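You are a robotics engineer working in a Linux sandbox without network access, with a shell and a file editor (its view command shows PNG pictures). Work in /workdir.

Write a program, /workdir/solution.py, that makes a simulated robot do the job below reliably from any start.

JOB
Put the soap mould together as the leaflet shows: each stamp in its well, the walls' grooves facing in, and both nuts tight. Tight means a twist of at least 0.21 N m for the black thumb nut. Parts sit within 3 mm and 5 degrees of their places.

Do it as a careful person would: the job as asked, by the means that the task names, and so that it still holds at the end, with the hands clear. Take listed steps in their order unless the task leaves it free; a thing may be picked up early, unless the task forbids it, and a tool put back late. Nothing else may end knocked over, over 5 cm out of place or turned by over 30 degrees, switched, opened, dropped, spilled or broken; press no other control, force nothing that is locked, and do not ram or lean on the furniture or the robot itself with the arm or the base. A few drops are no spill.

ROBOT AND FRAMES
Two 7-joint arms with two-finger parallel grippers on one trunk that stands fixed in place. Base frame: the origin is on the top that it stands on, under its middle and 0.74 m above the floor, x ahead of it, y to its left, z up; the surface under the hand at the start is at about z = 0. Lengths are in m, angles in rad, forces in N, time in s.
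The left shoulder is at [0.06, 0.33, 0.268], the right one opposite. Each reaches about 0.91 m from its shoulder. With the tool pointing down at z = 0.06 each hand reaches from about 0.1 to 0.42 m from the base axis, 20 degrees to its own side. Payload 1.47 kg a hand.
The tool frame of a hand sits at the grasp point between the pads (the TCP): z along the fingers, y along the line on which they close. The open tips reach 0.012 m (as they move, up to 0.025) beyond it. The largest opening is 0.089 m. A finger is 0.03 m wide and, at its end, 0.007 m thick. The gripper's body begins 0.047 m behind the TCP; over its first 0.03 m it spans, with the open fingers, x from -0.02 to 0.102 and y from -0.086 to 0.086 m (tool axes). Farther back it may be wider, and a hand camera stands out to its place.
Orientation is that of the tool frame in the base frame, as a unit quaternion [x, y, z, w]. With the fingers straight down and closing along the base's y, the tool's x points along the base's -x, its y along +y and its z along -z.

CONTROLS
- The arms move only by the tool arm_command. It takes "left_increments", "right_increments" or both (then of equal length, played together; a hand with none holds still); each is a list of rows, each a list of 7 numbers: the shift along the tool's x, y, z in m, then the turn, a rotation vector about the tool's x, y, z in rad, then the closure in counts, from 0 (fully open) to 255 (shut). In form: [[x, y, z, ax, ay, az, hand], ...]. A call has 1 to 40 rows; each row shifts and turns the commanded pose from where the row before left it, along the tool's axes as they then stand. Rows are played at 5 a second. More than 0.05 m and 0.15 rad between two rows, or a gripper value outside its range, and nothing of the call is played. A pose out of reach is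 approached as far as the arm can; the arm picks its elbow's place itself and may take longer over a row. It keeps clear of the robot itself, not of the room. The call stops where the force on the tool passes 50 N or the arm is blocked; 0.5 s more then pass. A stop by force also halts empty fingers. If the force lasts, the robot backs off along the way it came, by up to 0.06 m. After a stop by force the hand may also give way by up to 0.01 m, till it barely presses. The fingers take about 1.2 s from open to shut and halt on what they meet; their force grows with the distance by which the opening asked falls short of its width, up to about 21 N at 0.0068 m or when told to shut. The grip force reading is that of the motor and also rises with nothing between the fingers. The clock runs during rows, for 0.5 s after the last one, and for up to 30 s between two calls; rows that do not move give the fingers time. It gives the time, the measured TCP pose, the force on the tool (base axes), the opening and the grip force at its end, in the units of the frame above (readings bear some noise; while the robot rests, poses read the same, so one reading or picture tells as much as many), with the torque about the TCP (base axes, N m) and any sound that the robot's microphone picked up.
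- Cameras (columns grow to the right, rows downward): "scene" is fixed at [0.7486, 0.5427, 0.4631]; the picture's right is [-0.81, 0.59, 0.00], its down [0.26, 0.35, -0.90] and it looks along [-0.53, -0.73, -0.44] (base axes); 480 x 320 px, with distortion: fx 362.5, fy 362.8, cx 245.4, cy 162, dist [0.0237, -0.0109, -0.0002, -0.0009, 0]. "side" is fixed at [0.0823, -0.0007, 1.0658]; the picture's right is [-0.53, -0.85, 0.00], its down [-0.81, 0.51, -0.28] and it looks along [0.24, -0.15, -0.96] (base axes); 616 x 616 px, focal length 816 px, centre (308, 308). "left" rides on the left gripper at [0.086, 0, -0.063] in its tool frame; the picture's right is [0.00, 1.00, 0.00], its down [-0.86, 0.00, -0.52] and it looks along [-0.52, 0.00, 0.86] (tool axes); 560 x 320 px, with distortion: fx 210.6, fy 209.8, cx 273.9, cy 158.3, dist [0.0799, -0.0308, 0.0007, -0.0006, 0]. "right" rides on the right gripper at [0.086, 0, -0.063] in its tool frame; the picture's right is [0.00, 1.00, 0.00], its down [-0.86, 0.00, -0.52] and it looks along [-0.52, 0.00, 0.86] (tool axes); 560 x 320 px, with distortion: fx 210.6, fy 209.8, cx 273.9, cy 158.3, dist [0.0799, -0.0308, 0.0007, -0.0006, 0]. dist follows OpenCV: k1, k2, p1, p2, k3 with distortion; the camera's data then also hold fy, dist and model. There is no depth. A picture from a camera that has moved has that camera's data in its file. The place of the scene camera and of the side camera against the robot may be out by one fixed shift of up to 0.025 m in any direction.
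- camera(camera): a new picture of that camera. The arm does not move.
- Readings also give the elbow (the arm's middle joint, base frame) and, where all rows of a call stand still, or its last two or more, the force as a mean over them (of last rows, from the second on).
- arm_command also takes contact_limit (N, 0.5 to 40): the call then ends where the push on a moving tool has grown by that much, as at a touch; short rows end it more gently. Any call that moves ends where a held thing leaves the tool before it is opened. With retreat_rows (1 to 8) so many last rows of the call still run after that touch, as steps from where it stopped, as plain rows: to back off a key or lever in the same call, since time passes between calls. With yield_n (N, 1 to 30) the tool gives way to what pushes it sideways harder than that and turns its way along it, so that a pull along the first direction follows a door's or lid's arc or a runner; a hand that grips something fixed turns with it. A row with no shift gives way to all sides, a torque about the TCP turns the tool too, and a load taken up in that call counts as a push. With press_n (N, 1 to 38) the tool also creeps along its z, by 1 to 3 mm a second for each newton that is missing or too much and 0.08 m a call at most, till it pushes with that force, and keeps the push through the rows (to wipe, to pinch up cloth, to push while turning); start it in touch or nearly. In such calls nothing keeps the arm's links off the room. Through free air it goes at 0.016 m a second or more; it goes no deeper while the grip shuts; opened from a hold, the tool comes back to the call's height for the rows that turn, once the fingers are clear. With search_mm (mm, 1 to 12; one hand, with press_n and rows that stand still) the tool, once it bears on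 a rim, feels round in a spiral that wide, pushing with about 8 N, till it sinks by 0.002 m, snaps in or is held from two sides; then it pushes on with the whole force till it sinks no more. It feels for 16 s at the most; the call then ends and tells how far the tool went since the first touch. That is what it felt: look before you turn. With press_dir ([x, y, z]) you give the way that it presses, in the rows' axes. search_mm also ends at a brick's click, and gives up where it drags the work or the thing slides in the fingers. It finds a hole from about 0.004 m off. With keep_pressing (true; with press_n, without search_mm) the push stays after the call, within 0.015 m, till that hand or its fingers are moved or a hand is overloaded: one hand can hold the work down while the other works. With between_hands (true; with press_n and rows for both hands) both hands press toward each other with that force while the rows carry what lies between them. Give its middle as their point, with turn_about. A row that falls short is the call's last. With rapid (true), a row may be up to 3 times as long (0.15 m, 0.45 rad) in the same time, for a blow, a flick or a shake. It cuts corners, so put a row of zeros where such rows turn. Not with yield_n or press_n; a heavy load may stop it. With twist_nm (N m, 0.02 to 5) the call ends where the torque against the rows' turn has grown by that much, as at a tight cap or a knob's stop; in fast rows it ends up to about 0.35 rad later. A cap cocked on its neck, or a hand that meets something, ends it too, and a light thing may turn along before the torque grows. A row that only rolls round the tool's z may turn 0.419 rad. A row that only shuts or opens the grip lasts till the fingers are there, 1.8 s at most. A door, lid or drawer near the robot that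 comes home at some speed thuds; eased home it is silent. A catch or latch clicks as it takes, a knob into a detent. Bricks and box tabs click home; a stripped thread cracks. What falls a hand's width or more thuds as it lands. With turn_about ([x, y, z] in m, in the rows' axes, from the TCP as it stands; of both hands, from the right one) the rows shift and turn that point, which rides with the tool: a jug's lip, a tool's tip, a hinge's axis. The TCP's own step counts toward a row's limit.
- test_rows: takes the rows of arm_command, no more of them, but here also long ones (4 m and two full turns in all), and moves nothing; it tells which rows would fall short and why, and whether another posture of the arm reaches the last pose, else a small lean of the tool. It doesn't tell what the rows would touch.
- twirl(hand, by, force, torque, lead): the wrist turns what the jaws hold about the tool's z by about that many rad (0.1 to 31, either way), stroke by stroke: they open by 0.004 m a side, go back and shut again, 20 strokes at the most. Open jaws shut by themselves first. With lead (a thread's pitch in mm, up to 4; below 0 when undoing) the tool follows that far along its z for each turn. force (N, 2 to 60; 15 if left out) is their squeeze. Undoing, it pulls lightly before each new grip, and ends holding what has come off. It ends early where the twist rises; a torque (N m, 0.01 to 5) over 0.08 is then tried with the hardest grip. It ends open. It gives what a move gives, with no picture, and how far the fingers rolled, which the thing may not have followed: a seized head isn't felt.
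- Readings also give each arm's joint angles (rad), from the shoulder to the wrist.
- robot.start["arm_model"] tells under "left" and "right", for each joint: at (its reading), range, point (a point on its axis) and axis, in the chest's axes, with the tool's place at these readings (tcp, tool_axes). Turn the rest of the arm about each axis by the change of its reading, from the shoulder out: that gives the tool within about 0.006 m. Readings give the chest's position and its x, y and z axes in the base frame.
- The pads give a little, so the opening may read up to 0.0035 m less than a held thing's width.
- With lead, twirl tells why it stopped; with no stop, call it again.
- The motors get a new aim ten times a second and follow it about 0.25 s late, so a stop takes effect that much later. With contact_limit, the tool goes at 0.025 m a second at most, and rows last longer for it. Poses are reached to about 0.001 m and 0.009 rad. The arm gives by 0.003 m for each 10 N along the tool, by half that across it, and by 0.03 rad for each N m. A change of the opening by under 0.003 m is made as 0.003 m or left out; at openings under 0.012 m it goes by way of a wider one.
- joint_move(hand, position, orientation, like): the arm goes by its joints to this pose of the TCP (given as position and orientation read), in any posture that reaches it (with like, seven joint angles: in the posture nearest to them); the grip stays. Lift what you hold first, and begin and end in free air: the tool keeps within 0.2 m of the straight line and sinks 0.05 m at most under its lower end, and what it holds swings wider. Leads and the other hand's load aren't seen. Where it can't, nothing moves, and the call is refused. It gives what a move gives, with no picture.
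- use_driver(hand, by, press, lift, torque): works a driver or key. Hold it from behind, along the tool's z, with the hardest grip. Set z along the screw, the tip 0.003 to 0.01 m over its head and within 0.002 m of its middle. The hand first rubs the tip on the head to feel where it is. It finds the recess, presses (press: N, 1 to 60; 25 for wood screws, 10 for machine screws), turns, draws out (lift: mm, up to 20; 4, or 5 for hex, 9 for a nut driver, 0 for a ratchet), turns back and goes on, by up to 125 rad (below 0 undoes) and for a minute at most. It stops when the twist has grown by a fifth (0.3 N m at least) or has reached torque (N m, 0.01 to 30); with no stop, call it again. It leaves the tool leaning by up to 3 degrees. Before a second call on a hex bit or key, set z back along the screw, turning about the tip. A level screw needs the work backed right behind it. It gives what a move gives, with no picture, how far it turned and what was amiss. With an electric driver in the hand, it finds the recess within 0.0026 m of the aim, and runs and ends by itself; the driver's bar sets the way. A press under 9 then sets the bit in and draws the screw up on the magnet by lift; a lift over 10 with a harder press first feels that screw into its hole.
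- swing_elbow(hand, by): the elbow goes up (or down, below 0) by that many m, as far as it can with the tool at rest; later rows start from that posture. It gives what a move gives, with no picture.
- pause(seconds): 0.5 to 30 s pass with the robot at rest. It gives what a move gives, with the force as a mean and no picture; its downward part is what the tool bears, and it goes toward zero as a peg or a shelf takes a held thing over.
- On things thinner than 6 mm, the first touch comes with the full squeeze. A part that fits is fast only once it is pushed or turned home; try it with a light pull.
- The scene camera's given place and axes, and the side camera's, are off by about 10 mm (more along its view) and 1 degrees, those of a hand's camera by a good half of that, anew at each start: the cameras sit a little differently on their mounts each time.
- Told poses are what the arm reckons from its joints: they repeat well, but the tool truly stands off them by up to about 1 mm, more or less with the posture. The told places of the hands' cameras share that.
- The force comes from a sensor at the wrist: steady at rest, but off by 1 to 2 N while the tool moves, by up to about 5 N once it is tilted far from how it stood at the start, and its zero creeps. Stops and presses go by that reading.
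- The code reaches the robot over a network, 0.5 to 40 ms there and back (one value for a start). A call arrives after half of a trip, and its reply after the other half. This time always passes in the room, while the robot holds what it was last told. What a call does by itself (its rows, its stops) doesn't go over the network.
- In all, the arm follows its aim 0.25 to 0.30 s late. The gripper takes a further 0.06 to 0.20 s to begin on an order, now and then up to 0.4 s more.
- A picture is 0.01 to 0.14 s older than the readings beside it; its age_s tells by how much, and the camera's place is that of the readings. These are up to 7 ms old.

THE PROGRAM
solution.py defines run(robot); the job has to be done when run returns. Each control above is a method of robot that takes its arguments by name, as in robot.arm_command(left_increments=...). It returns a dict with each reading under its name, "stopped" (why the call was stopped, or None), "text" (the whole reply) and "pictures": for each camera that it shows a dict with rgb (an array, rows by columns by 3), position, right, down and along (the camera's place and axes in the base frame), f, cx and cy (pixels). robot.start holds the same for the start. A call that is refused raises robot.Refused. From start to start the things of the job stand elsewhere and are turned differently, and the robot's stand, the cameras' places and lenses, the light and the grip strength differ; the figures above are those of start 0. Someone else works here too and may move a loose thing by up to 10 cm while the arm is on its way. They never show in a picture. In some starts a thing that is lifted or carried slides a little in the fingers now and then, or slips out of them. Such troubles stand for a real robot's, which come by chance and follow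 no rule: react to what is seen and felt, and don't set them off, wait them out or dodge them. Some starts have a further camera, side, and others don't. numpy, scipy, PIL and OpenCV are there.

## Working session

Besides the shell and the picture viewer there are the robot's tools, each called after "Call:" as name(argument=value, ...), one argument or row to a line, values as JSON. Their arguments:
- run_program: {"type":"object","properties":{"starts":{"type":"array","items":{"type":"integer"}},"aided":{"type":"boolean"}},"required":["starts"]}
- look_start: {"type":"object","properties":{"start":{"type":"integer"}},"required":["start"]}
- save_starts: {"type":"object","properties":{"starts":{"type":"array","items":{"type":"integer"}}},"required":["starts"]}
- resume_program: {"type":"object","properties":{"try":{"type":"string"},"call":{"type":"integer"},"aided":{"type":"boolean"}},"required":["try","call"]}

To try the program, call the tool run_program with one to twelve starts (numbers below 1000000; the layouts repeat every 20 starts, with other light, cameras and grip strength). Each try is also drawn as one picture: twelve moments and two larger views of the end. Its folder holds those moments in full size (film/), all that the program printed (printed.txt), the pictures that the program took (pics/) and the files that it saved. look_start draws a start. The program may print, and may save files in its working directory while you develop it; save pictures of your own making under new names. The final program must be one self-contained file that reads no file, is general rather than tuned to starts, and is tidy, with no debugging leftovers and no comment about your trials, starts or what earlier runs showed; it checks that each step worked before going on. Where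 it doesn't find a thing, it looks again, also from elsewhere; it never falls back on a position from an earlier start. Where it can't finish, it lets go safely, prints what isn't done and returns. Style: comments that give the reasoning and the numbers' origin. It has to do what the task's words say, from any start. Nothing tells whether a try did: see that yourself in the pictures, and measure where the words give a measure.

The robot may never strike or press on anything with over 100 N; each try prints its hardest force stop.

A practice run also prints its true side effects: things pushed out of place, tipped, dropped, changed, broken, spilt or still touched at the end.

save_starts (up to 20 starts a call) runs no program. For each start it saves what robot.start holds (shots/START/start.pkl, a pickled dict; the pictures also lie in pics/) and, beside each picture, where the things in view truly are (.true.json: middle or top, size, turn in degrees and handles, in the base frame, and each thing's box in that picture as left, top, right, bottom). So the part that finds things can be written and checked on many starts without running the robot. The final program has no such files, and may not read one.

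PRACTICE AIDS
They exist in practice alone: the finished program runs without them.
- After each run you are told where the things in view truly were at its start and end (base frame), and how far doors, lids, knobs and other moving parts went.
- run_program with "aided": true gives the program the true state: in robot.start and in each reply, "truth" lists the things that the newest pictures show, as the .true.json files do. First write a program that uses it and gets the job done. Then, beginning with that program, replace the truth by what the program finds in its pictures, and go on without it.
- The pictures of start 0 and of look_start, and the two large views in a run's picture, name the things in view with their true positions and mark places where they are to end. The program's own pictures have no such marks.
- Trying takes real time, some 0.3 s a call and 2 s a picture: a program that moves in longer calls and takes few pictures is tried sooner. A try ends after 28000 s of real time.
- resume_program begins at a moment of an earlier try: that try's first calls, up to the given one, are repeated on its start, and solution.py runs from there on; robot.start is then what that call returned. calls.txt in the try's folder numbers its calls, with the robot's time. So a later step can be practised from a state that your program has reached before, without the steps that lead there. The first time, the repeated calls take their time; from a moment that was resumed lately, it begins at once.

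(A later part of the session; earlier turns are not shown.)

Call:
run_program(
  starts=[157,159,142,143,144,145,148,150,141,149],
  aided=true,
)

```text
start 157: the program ran to its end; ended at 1498 s after 800 calls; force stops 0; side effects: none; picture: runs/023_start157/film.png
truly, at the start (base frame, m): soap mould base middle [0.346, -0.139, 0.047], turned 179.0 degrees; long wall middle [0.23, 0.195, 0.028], turned 90.0 degrees; short wall middle [0.386, 0.259, 0.028], turned 90.0 degrees; cross divider middle [0.438, 0.262, 0.028], turned -90.0 degrees; long wall middle [0.26, 0.144, 0.028], turned 85.0 degrees; short wall middle [0.464, 0.225, 0.028], turned -97.0 degrees; cross divider middle [0.438, 0.128, 0.028], turned -90.0 degrees; long divider middle [0.334, 0.195, 0.028], turned -90.0 degrees; lavender stamp middle [0.219, -0.396, 0.015], turned -77.0 degrees; lavender stamp middle [0.213, -0.525, 0.007], turned -122.0 degrees; pine stamp middle [0.379, -0.316, 0.015], turned -90.0 degrees; pine stamp middle [0.379, -0.386, 0.015], turned -90.0 degrees; honey stamp middle [0.513, -0.388, 0.012], turned 59.0 degrees; honey stamp middle [0.451, -0.386, 0.015], turned -90.0 degrees; clamp bar middle [0.35, -0.449, 0.022], turned 0.0 degrees; black thumb nut middle [0.338, -0.261, 0.009], turned -136.0 degrees
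truly, at the end (base frame, m): soap mould base middle [0.346, -0.139, 0.047], turned 179.0 degrees; long wall middle [0.347, -0.082, 0.053], turned 179.0 degrees; short wall middle [0.442, -0.141, 0.053], turned 89.0 degrees; cross divider middle [0.377, -0.14, 0.053], turned -91.0 degrees; long wall middle [0.345, -0.196, 0.053], turned -1.0 degrees; short wall middle [0.25, -0.138, 0.053], turned -91.0 degrees; cross divider middle [0.315, -0.139, 0.053], turned -91.0 degrees; long divider middle [0.346, -0.139, 0.053], turned -1.0 degrees; lavender stamp middle [0.285, -0.111, 0.035], turned -63.0 degrees; lavender stamp middle [0.283, -0.164, 0.035], turned -33.0 degrees; pine stamp middle [0.346, -0.165, 0.035], turned -61.0 degrees; pine stamp middle [0.347, -0.111, 0.035], turned -31.0 degrees; honey stamp middle [0.408, -0.167, 0.035], turned 16.0 degrees; honey stamp middle [0.409, -0.113, 0.035], turned -61.0 degrees; clamp bar middle [0.347, -0.139, 0.079], turned -1.0 degrees; black thumb nut middle [0.214, -0.136, 0.094], turned 30.0 degrees
The mould is together and both nuts are tight.

start 159: the program ran to its end; ended at 1542 s after 859 calls; force stops 0; side effects: none; picture: runs/023_start159/film.png
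truly, at the start (base frame, m): soap mould base middle [0.355, -0.11, 0.047], turned -90.0 degrees; long wall middle [0.23, 0.195, 0.028], turned 90.0 degrees; short wall middle [0.386, 0.259, 0.028], turned 90.0 degrees; cross divider middle [0.438, 0.262, 0.028], turned -90.0 degrees; long wall middle [0.282, 0.195, 0.028], turned 90.0 degrees; short wall middle [0.471, 0.168, 0.028], turned -106.0 degrees; cross divider middle [0.438, 0.128, 0.028], turned -90.0 degrees; long divider middle [0.334, 0.195, 0.028], turned -90.0 degrees; lavender stamp middle [0.23, -0.53, 0.007], turned 106.0 degrees; lavender stamp middle [0.232, -0.382, 0.015], turned -36.0 degrees; pine stamp middle [0.439, -0.328, 0.015], turned 44.0 degrees; pine stamp middle [0.379, -0.386, 0.015], turned -90.0 degrees; honey stamp middle [0.505, -0.394, 0.014], turned 84.0 degrees; honey stamp middle [0.451, -0.386, 0.015], turned -90.0 degrees; clamp bar middle [0.35, -0.449, 0.022], turned 0.0 degrees; black thumb nut middle [0.205, -0.287, 0.016], turned 141.0 degrees
truly, at the end (base frame, m): soap mould base middle [0.355, -0.11, 0.047], turned -90.0 degrees; long wall middle [0.412, -0.11, 0.053], turned 90.0 degrees; short wall middle [0.355, -0.014, 0.053], turned -180.0 degrees; cross divider middle [0.355, -0.141, 0.053], turned 0.0 degrees; long wall middle [0.298, -0.11, 0.053], turned -90.0 degrees; short wall middle [0.355, -0.206, 0.053], turned 0.0 degrees; cross divider middle [0.354, -0.079, 0.053], turned 0.0 degrees; long divider middle [0.355, -0.11, 0.053], turned -90.0 degrees; lavender stamp middle [0.382, -0.048, 0.035], turned -164.0 degrees; lavender stamp middle [0.328, -0.048, 0.035], turned -67.0 degrees; pine stamp middle [0.328, -0.11, 0.035], turned 134.0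 degrees; pine stamp middle [0.382, -0.109, 0.035], turned -45.0 degrees; honey stamp middle [0.383, -0.172, 0.035], turned 42.0 degrees; honey stamp middle [0.328, -0.172, 0.035], turned -45.0 degrees; clamp bar middle [0.356, -0.11, 0.079], turned 90.0 degrees; black thumb nut middle [0.355, -0.242, 0.093], turned 161.0 degrees
The mould is together and both nuts are tight.

start 142: the program ran to its end; ended at 1563 s after 830 calls; force stops 0; side effects: none; picture: runs/023_start142/film.png
truly, at the start (base frame, m): soap mould base middle [0.31, -0.096, 0.047], turned -9.0 degrees; long wall middle [0.217, 0.195, 0.028], turned 89.0 degrees; short wall middle [0.374, 0.256, 0.028], turned 89.0 degrees; cross divider middle [0.426, 0.258, 0.028], turned -91.0 degrees; long wall middle [0.29, 0.154, 0.028], turned 91.0 degrees; short wall middle [0.402, 0.184, 0.028], turned -89.0 degrees; cross divider middle [0.423, 0.124, 0.028], turned -91.0 degrees; long divider middle [0.321, 0.193, 0.028], turned -91.0 degrees; lavender stamp middle [0.283, -0.293, 0.015], turned 87.0 degrees; lavender stamp middle [0.307, -0.386, 0.015], turned -90.0 degrees; pine stamp middle [0.507, -0.38, 0.013], turned -180.0 degrees; pine stamp middle [0.379, -0.386, 0.015], turned -90.0 degrees; honey stamp middle [0.422, -0.279, 0.013], turned 60.0 degrees; honey stamp middle [0.429, -0.38, 0.015], turned -173.0 degrees; clamp bar middle [0.35, -0.449, 0.022], turned 0.0 degrees; black thumb nut middle [0.211, -0.263, 0.009], turned 98.0 degrees
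truly, at the end (base frame, m): soap mould base middle [0.31, -0.096, 0.047], turned -9.0 degrees; long wall middle [0.319, -0.039, 0.053], turned 171.0 degrees; short wall middle [0.404, -0.111, 0.053], turned 81.0 degrees; cross divider middle [0.34, -0.101, 0.053], turned -99.0 degrees; long wall middle [0.3, -0.152, 0.053], turned -9.0 degrees; short wall middle [0.215, -0.08, 0.053], turned -99.0 degrees; cross divider middle [0.279, -0.091, 0.053], turned -99.0 degrees; long divider middle [0.309, -0.096, 0.053], turned -9.0 degrees; lavender stamp middle [0.244, -0.112, 0.035], turned 108.0 degrees; lavender stamp middle [0.253, -0.059, 0.035], turned 25.0 degrees; pine stamp middle [0.314, -0.069, 0.035], turned -135.0 degrees; pine stamp middle [0.305, -0.122, 0.035], turned -40.0 degrees; honey stamp middle [0.375, -0.079, 0.035], turned -171.0 degrees; honey stamp middle [0.366, -0.132, 0.035], turned 143.0 degrees; clamp bar middle [0.309, -0.096, 0.079], turned -9.0 degrees; black thumb nut middle [0.44, -0.117, 0.094], turned -115.0 degrees
Trying again: the cross divider slipped out of the fingers.
The mould is together and both nuts are tight.

start 143: the program ran to its end; ended at 1743 s after 968 calls; force stops 0; side effects: none; picture: runs/023_start143/film.png
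truly, at the start (base frame, m): soap mould base middle [0.314, 0.044, 0.047], turned -95.0 degrees; long wall middle [0.18, 0.345, 0.028], turned 90.0 degrees; short wall middle [0.437, 0.488, 0.02], turned -55.0 degrees; cross divider middle [0.388, 0.412, 0.028], turned -90.0 degrees; long wall middle [0.232, 0.345, 0.028], turned 90.0 degrees; short wall middle [0.336, 0.281, 0.028], turned 90.0 degrees; cross divider middle [0.388, 0.278, 0.028], turned -90.0 degrees; long divider middle [0.284, 0.345, 0.028], turned -90.0 degrees; lavender stamp middle [0.32, -0.245, 0.015], turned -132.0 degrees; lavender stamp middle [0.173, -0.368, 0.007], turned -129.0 degrees; pine stamp middle [0.346, -0.151, 0.015], turned -150.0 degrees; pine stamp middle [0.154, -0.237, 0.015], turned 99.0 degrees; honey stamp middle [0.419, -0.152, 0.015], turned 57.0 degrees; honey stamp middle [0.416, -0.239, 0.015], turned 169.0 degrees; clamp bar middle [0.3, -0.299, 0.022], turned 0.0 degrees; black thumb nut middle [0.286, -0.374, 0.009], turned 26.0 degrees
truly, at the end (base frame, m): soap mould base middle [0.314, 0.044, 0.047], turned -95.0 degrees; long wall middle [0.371, 0.04, 0.053], turned 85.0 degrees; short wall middle [0.307, -0.051, 0.053], turned -5.0 degrees; cross divider middle [0.317, 0.075, 0.053], turned 176.0 degrees; long wall middle [0.257, 0.048, 0.053], turned -95.0 degrees; short wall middle [0.321, 0.14, 0.053], turned 175.0 degrees; cross divider middle [0.312, 0.013, 0.053], turned -4.0 degrees; long divider middle [0.314, 0.044, 0.053], turned 86.0 degrees; lavender stamp middle [0.292, 0.109, 0.035], turned -62.0 degrees; lavender stamp middle [0.345, 0.104, 0.035], turned -59.0 degrees; pine stamp middle [0.287, 0.047, 0.035], turned 176.0 degrees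; pine stamp middle [0.341, 0.043, 0.035], turned 95.0 degrees; honey stamp middle [0.336, -0.019, 0.035], turned 124.0 degrees; honey stamp middle [0.282, -0.015, 0.035], turned 173.0 degrees; clamp bar middle [0.314, 0.044, 0.079], turned 85.0 degrees; black thumb nut middle [0.324, 0.176, 0.094], turned 101.0 degrees
Trying again: the lavender stamp is no longer where it was.
Trying again: the lavender stamp is no longer where it was.
Trying again: the pine stamp slipped out of the fingers.
The mould is together and both nuts are tight.

start 144: the program ran to its end; ended at 1515 s after 816 calls; force stops 0; side effects: none; picture: runs/023_start144/film.png
truly, at the start (base frame, m): soap mould base middle [0.358, -0.105, 0.047], turned -91.0 degrees; long wall middle [0.23, 0.195, 0.028], turned 90.0 degrees; short wall middle [0.386, 0.259, 0.028], turned 90.0 degrees; cross divider middle [0.438, 0.262, 0.028], turned -90.0 degrees; long wall middle [0.282, 0.195, 0.028], turned 90.0 degrees; short wall middle [0.386, 0.131, 0.028], turned 90.0 degrees; cross divider middle [0.438, 0.128, 0.028], turned -90.0 degrees; long divider middle [0.334, 0.195, 0.028], turned -90.0 degrees; lavender stamp middle [0.257, -0.33, 0.015], turned 115.0 degrees; lavender stamp middle [0.321, -0.339, 0.015], turned -161.0 degrees; pine stamp middle [0.379, -0.316, 0.015], turned -90.0 degrees; pine stamp middle [0.379, -0.386, 0.015], turned -90.0 degrees; honey stamp middle [0.436, -0.328, 0.015], turned -126.0 degrees; honey stamp middle [0.451, -0.386, 0.015], turned -90.0 degrees; clamp bar middle [0.259, -0.456, 0.02], turned -4.0 degrees; black thumb nut middle [0.221, -0.269, 0.009], turned 65.0 degrees
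truly, at the end (base frame, m): soap mould base middle [0.358, -0.105, 0.047], turned -91.0 degrees; long wall middle [0.415, -0.106, 0.053], turned 90.0 degrees; short wall middle [0.359, -0.01, 0.053], turned 180.0 degrees; cross divider middle [0.358, -0.075, 0.053], turned 0.0 degrees; long wall middle [0.301, -0.105, 0.053], turned -91.0 degrees; short wall middle [0.357, -0.202, 0.053], turned 0.0 degrees; cross divider middle [0.357, -0.137, 0.053], turned 0.0 degrees; long divider middle [0.358, -0.106, 0.053], turned -90.0 degrees; lavender stamp middle [0.386, -0.044, 0.035], turned 160.0 degrees; lavender stamp middle [0.332, -0.043, 0.035], turned -27.0 degrees; pine stamp middle [0.331, -0.105, 0.035], turned -31.0 degrees; pine stamp middle [0.385, -0.105, 0.035], turned -45.0 degrees; honey stamp middle [0.385, -0.167, 0.035], turned -159.0 degrees; honey stamp middle [0.33, -0.167, 0.035], turned -45.0 degrees; clamp bar middle [0.358, -0.105, 0.079], turned 90.0 degrees; black thumb nut middle [0.357, -0.237, 0.094], turned -172.0 degrees
Trying again: the honey stamp is no longer where it was.
The mould is together and both nuts are tight.

start 145: the program ran to its end; ended at 1498 s after 824 calls; force stops 0; side effects: none; picture: runs/023_start145/film.png
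truly, at the start (base frame, m): soap mould base middle [0.355, -0.01, 0.047], turned -90.0 degrees; long wall middle [0.23, 0.295, 0.028], turned 90.0 degrees; short wall middle [0.386, 0.359, 0.028], turned 90.0 degrees; cross divider middle [0.438, 0.362, 0.028], turned -90.0 degrees; long wall middle [0.282, 0.295, 0.028], turned 90.0 degrees; short wall middle [0.386, 0.231, 0.028], turned 90.0 degrees; cross divider middle [0.438, 0.228, 0.028], turned -90.0 degrees; long divider middle [0.334, 0.295, 0.028], turned -90.0 degrees; lavender stamp middle [0.229, -0.228, 0.015], turned 149.0 degrees; lavender stamp middle [0.209, -0.422, 0.007], turned -128.0 degrees; pine stamp middle [0.456, -0.205, 0.015], turned -18.0 degrees; pine stamp middle [0.379, -0.286, 0.015], turned -90.0 degrees; honey stamp middle [0.507, -0.296, 0.013], turned -8.0 degrees; honey stamp middle [0.451, -0.286, 0.015], turned -90.0 degrees; clamp bar middle [0.35, -0.349, 0.022], turned 0.0 degrees; black thumb nut middle [0.208, -0.167, 0.009], turned 4.0 degrees
truly, at the end (base frame, m): soap mould base middle [0.355, -0.01, 0.047], turned -90.0 degrees; long wall middle [0.298, -0.01, 0.053], turned -90.0 degrees; short wall middle [0.355, -0.107, 0.053], turned 0.0 degrees; cross divider middle [0.356, 0.02, 0.053], turned 180.0 degrees; long wall middle [0.412, -0.011, 0.053], turned 90.0 degrees; short wall middle [0.355, 0.086, 0.053], turned 180.0 degrees; cross divider middle [0.356, -0.042, 0.053], turned 0.0 degrees; long divider middle [0.356, -0.01, 0.053], turned -90.0 degrees; lavender stamp middle [0.328, 0.052, 0.035], turned 59.0 degrees; lavender stamp middle [0.383, 0.051, 0.035], turned -38.0 degrees; pine stamp middle [0.328, -0.011, 0.035], turned -19.0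 degrees; pine stamp middle [0.382, -0.01, 0.035], turned -60.0 degrees; honey stamp middle [0.383, -0.072, 0.035], turned -55.0 degrees; honey stamp middle [0.328, -0.072, 0.035], turned -54.0 degrees; clamp bar middle [0.355, -0.01, 0.079], turned 90.0 degrees; black thumb nut middle [0.355, 0.122, 0.094], turned 1.0 degrees
Trying again: the thumb nut is no longer where it was.
The mould is together and both nuts are tight.

start 148: the program ran to its end; ended at 1441 s after 794 calls; force stops 0; side effects: none; picture: runs/023_start148/film.png
truly, at the start (base frame, m): soap mould base middle [0.316, 0.043, 0.047], turned -92.0 degrees; long wall middle [0.189, 0.345, 0.028], turned 89.0 degrees; short wall middle [0.427, 0.416, 0.028], turned 94.0 degrees; cross divider middle [0.398, 0.408, 0.028], turned -91.0 degrees; long wall middle [0.371, 0.364, 0.028], turned -93.0 degrees; short wall middle [0.344, 0.278, 0.028], turned 89.0 degrees; cross divider middle [0.396, 0.274, 0.028], turned -91.0 degrees; long divider middle [0.293, 0.343, 0.028], turned -91.0 degrees; lavender stamp middle [0.257, -0.166, 0.015], turned -90.0 degrees; lavender stamp middle [0.184, -0.24, 0.015], turned -67.0 degrees; pine stamp middle [0.332, -0.152, 0.015], turned 8.0 degrees; pine stamp middle [0.329, -0.236, 0.015], turned -90.0 degrees; honey stamp middle [0.401, -0.166, 0.015], turned -90.0 degrees; honey stamp middle [0.389, -0.228, 0.015], turned -30.0 degrees; clamp bar middle [0.3, -0.299, 0.022], turned 0.0 degrees; black thumb nut middle [0.279, -0.368, 0.009], turned -135.0 degrees
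truly, at the end (base frame, m): soap mould base middle [0.316, 0.043, 0.047], turned -92.0 degrees; long wall middle [0.374, 0.041, 0.053], turned 88.0 degrees; short wall middle [0.313, -0.054, 0.053], turned -2.0 degrees; cross divider middle [0.316, 0.012, 0.053], turned 178.0 degrees; long wall middle [0.259, 0.045, 0.053], turned -92.0 degrees; short wall middle [0.319, 0.139, 0.053], turned 178.0 degrees; cross divider middle [0.318, 0.074, 0.053], turned -2.0 degrees; long divider middle [0.317, 0.043, 0.053], turned 88.0 degrees; lavender stamp middle [0.292, 0.105, 0.035], turned 13.0 degrees; lavender stamp middle [0.346, 0.104, 0.035], turned -40.0 degrees; pine stamp middle [0.29, 0.044, 0.035], turned -9.0 degrees; pine stamp middle [0.344, 0.042, 0.035], turned -123.0 degrees; honey stamp middle [0.342, -0.02, 0.035], turned -2.0 degrees; honey stamp middle [0.287, -0.018, 0.035], turned -3.0 degrees; clamp bar middle [0.317, 0.043, 0.079], turned 88.0 degrees; black thumb nut middle [0.321, 0.175, 0.094], turned 1.0 degrees
Trying again: the pine stamp is no longer where it was.
The mould is together and both nuts are tight.

start 150: the program ran to its end; ended at 1550 s after 824 calls; force stops 0; side effects: none; picture: runs/023_start150/film.png
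truly, at the start (base frame, m): soap mould base middle [0.257, 0.014, 0.047], turned -24.0 degrees; long wall middle [0.188, 0.301, 0.028], turned 90.0 degrees; short wall middle [0.344, 0.366, 0.028], turned 90.0 degrees; cross divider middle [0.396, 0.37, 0.028], turned -90.0 degrees; long wall middle [0.24, 0.302, 0.028], turned 90.0 degrees; short wall middle [0.345, 0.238, 0.028], turned 90.0 degrees; cross divider middle [0.397, 0.236, 0.028], turned -90.0 degrees; long divider middle [0.292, 0.302, 0.028], turned -90.0 degrees; lavender stamp middle [0.256, -0.299, 0.015], turned -28.0 degrees; lavender stamp middle [0.211, -0.419, 0.007], turned -19.0 degrees; pine stamp middle [0.329, -0.216, 0.015], turned -90.0 degrees; pine stamp middle [0.329, -0.286, 0.015], turned -90.0 degrees; honey stamp middle [0.414, -0.208, 0.015], turned -55.0 degrees; honey stamp middle [0.401, -0.286, 0.015], turned -90.0 degrees; clamp bar middle [0.3, -0.349, 0.022], turned 0.0 degrees; black thumb nut middle [0.174, -0.197, 0.017], turned -12.0 degrees
truly, at the end (base frame, m): soap mould base middle [0.257, 0.014, 0.047], turned -24.0 degrees; long wall middle [0.281, 0.066, 0.053], turned 156.0 degrees; short wall middle [0.169, 0.054, 0.053], turned -114.0 degrees; cross divider middle [0.228, 0.026, 0.053], turned 66.0 degrees; long wall middle [0.234, -0.038, 0.053], turned -24.0 degrees; short wall middle [0.345, -0.026, 0.053], turned 66.0 degrees; cross divider middle [0.286, 0.001, 0.053], turned -114.0 degrees; long divider middle [0.257, 0.013, 0.053], turned -24.0 degrees; lavender stamp middle [0.212, 0.064, 0.035], turned 7.0 degrees; lavender stamp middle [0.189, 0.015, 0.035], turned 77.0 degrees; pine stamp middle [0.246, -0.01, 0.035], turned -51.0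 degrees; pine stamp middle [0.268, 0.038, 0.035], turned -40.0 degrees; honey stamp middle [0.302, -0.037, 0.035], turned 84.0 degrees; honey stamp middle [0.325, 0.012, 0.035], turned -72.0 degrees; clamp bar middle [0.257, 0.014, 0.079], turned -24.0 degrees; black thumb nut middle [0.137, 0.069, 0.094], turned 46.0 degrees
Trying again: the pine stamp is no longer where it was.
The mould is together and both nuts are tight.

start 141: the program ran to its end; ended at 1593 s after 852 calls; force stops 0; side effects: none; picture: runs/023_start141/film.png
truly, at the start (base frame, m): soap mould base middle [0.309, -0.107, 0.047], turned -88.0 degrees; long wall middle [0.188, 0.201, 0.028], turned 88.0 degrees; short wall middle [0.347, 0.259, 0.028], turned 88.0 degrees; cross divider middle [0.399, 0.26, 0.028], turned -92.0 degrees; long wall middle [0.24, 0.199, 0.028], turned 88.0 degrees; short wall middle [0.342, 0.131, 0.028], turned 88.0 degrees; cross divider middle [0.394, 0.126, 0.028], turned -92.0 degrees; long divider middle [0.292, 0.197, 0.028], turned -92.0 degrees; lavender stamp middle [0.228, -0.552, 0.007], turned 70.0 degrees; lavender stamp middle [0.257, -0.386, 0.015], turned -90.0 degrees; pine stamp middle [0.329, -0.316, 0.015], turned -90.0 degrees; pine stamp middle [0.344, -0.371, 0.015], turned -179.0 degrees; honey stamp middle [0.401, -0.316, 0.015], turned -90.0 degrees; honey stamp middle [0.401, -0.386, 0.015], turned -90.0 degrees; clamp bar middle [0.301, -0.465, 0.022], turned 0.0 degrees; black thumb nut middle [0.217, -0.324, 0.017], turned 47.0 degrees
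truly, at the end (base frame, m): soap mould base middle [0.309, -0.107, 0.047], turned -88.0 degrees; long wall middle [0.252, -0.11, 0.053], turned -88.0 degrees; short wall middle [0.314, -0.204, 0.053], turned 3.0 degrees; cross divider middle [0.312, -0.138, 0.053], turned 2.0 degrees; long wall middle [0.367, -0.105, 0.053], turned 92.0 degrees; short wall middle [0.306, -0.011, 0.053], turned -178.0 degrees; cross divider middle [0.309, -0.076, 0.053], turned 2.0 degrees; long divider middle [0.31, -0.107, 0.053], turned -88.0 degrees; lavender stamp middle [0.333, -0.044, 0.035], turned 177.0 degrees; lavender stamp middle [0.28, -0.047, 0.035], turned -118.0 degrees; pine stamp middle [0.283, -0.109, 0.035], turned 2.0 degrees; pine stamp middle [0.337, -0.106, 0.035], turned -132.0 degrees; honey stamp middle [0.34, -0.168, 0.035], turned -103.0 degrees; honey stamp middle [0.285, -0.171, 0.035], turned -43.0 degrees; clamp bar middle [0.309, -0.107, 0.079], turned 93.0 degrees; black thumb nut middle [0.315, -0.239, 0.093], turned 75.0 degrees
The mould is together and both nuts are tight.

start 149: the program ran to its end; ended at 1538 s after 845 calls; force stops 0; side effects: none; picture: runs/023_start149/film.png
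truly, at the start (base frame, m): soap mould base middle [0.355, -0.01, 0.047], turned -90.0 degrees; long wall middle [0.23, 0.295, 0.028], turned 90.0 degrees; short wall middle [0.386, 0.359, 0.028], turned 90.0 degrees; cross divider middle [0.438, 0.362, 0.028], turned -90.0 degrees; long wall middle [0.282, 0.295, 0.028], turned 90.0 degrees; short wall middle [0.214, 0.183, 0.028], turned -1.0 degrees; cross divider middle [0.438, 0.228, 0.028], turned -90.0 degrees; long divider middle [0.334, 0.295, 0.028], turned -90.0 degrees; lavender stamp middle [0.25, -0.435, 0.007], turned 91.0 degrees; lavender stamp middle [0.325, -0.445, 0.007], turned -89.0 degrees; pine stamp middle [0.191, -0.238, 0.012], turned 1.0 degrees; pine stamp middle [0.395, -0.268, 0.015], turned 95.0 degrees; honey stamp middle [0.513, -0.295, 0.012], turned -118.0 degrees; honey stamp middle [0.451, -0.286, 0.015], turned -90.0 degrees; clamp bar middle [0.35, -0.349, 0.022], turned 0.0 degrees; black thumb nut middle [0.23, -0.171, 0.009], turned 65.0 degrees
truly, at the end (base frame, m): soap mould base middle [0.355, -0.01, 0.047], turned -90.0 degrees; long wall middle [0.298, -0.011, 0.053], turned -90.0 degrees; short wall middle [0.354, 0.086, 0.053], turned 180.0 degrees; cross divider middle [0.355, 0.021, 0.053], turned -180.0 degrees; long wall middle [0.412, -0.01, 0.053], turned 90.0 degrees; short wall middle [0.355, -0.106, 0.053], turned 0.0 degrees; cross divider middle [0.355, -0.041, 0.053], turned 0.0 degrees; long divider middle [0.354, -0.01, 0.053], turned -90.0 degrees; lavender stamp middle [0.381, 0.052, 0.035], turned 165.0 degrees; lavender stamp middle [0.327, 0.053, 0.035], turned 76.0 degrees; pine stamp middle [0.382, -0.011, 0.035], turned 93.0 degrees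; pine stamp middle [0.328, -0.009, 0.035], turned 125.0 degrees; honey stamp middle [0.382, -0.072, 0.035], turned -160.0 degrees; honey stamp middle [0.328, -0.071, 0.035], turned -45.0 degrees; clamp bar middle [0.354, -0.009, 0.079], turned 90.0 degrees; black thumb nut middle [0.355, -0.142, 0.093], turned 18.0 degrees
Trying again: the honey stamp does not sit right.
The mould is together and both nuts are tight.
```

```bash
cd /workdir; ls; wc -l src/* final.py; cat build.sh; ls runs 2>/dev/null | tail -30
```

```text
__pycache__
a.txt
an.py
b.txt
ba0.py
ba1.py
build.sh
cal0_left.npy
col.pkl
col.py
col2.py
dev.py
ds.py
ed.py
exp1.py
final.py
final_022.py
geo.py
geo0.pkl
he.py
lg.py
lib0.py
lr.py
m2.py
main.py
mock.py
mont.py
mot.py
mot2.py
mount0.pkl
off.py
orth0.py
orth1.py
pics
prof.py
replay.txt
rl.py
runs
sh.py
shots
solution.py
src
src_019
src_020
src_021
src_022
st.py
start0
survey_exp.py
sv.py
syn.py
t1.py
t10.py
t11.py
t12.py
t13.py
t14.py
t15.py
t16.py
t17.py
t18.py
t19.py
t2.py
t20.py
t21.py
t22.py
t23.py
t24.py
t25.py
t26.py
t27.py
t28.py
t29.py
t3.py
t30.py
t31.py
t32.py
t4.py
t5.py
t6.py
t7.py
t8.py
t9.py
tri.py
truth.py
v
vlib.py
    73 src/10_head.py
   201 src/15_shapes.py
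   127 src/16_parts.py
   212 src/20_view.py
   335 src/30_find.py
   298 src/50_hand.py
   174 src/55_grips.py
   700 src/60_job.py
  2087 final.py
  4207 total
cd /workdir; cat src/*.py > main.py; grep -v '# dev$' main.py > final.py
020_start102
020_start103
020_start104
020_start105
020_start106
020_start107
020_start108
020_start110
020_start111
020_start114
020_start116
020_start118
021_start121
021_start127
021_start129
021_start132
021_start133
021_start135
022_start140
022_start147
023_start141
023_start142
023_start143
023_start144
023_start145
023_start148
023_start149
023_start150
023_start157
023_start159
```

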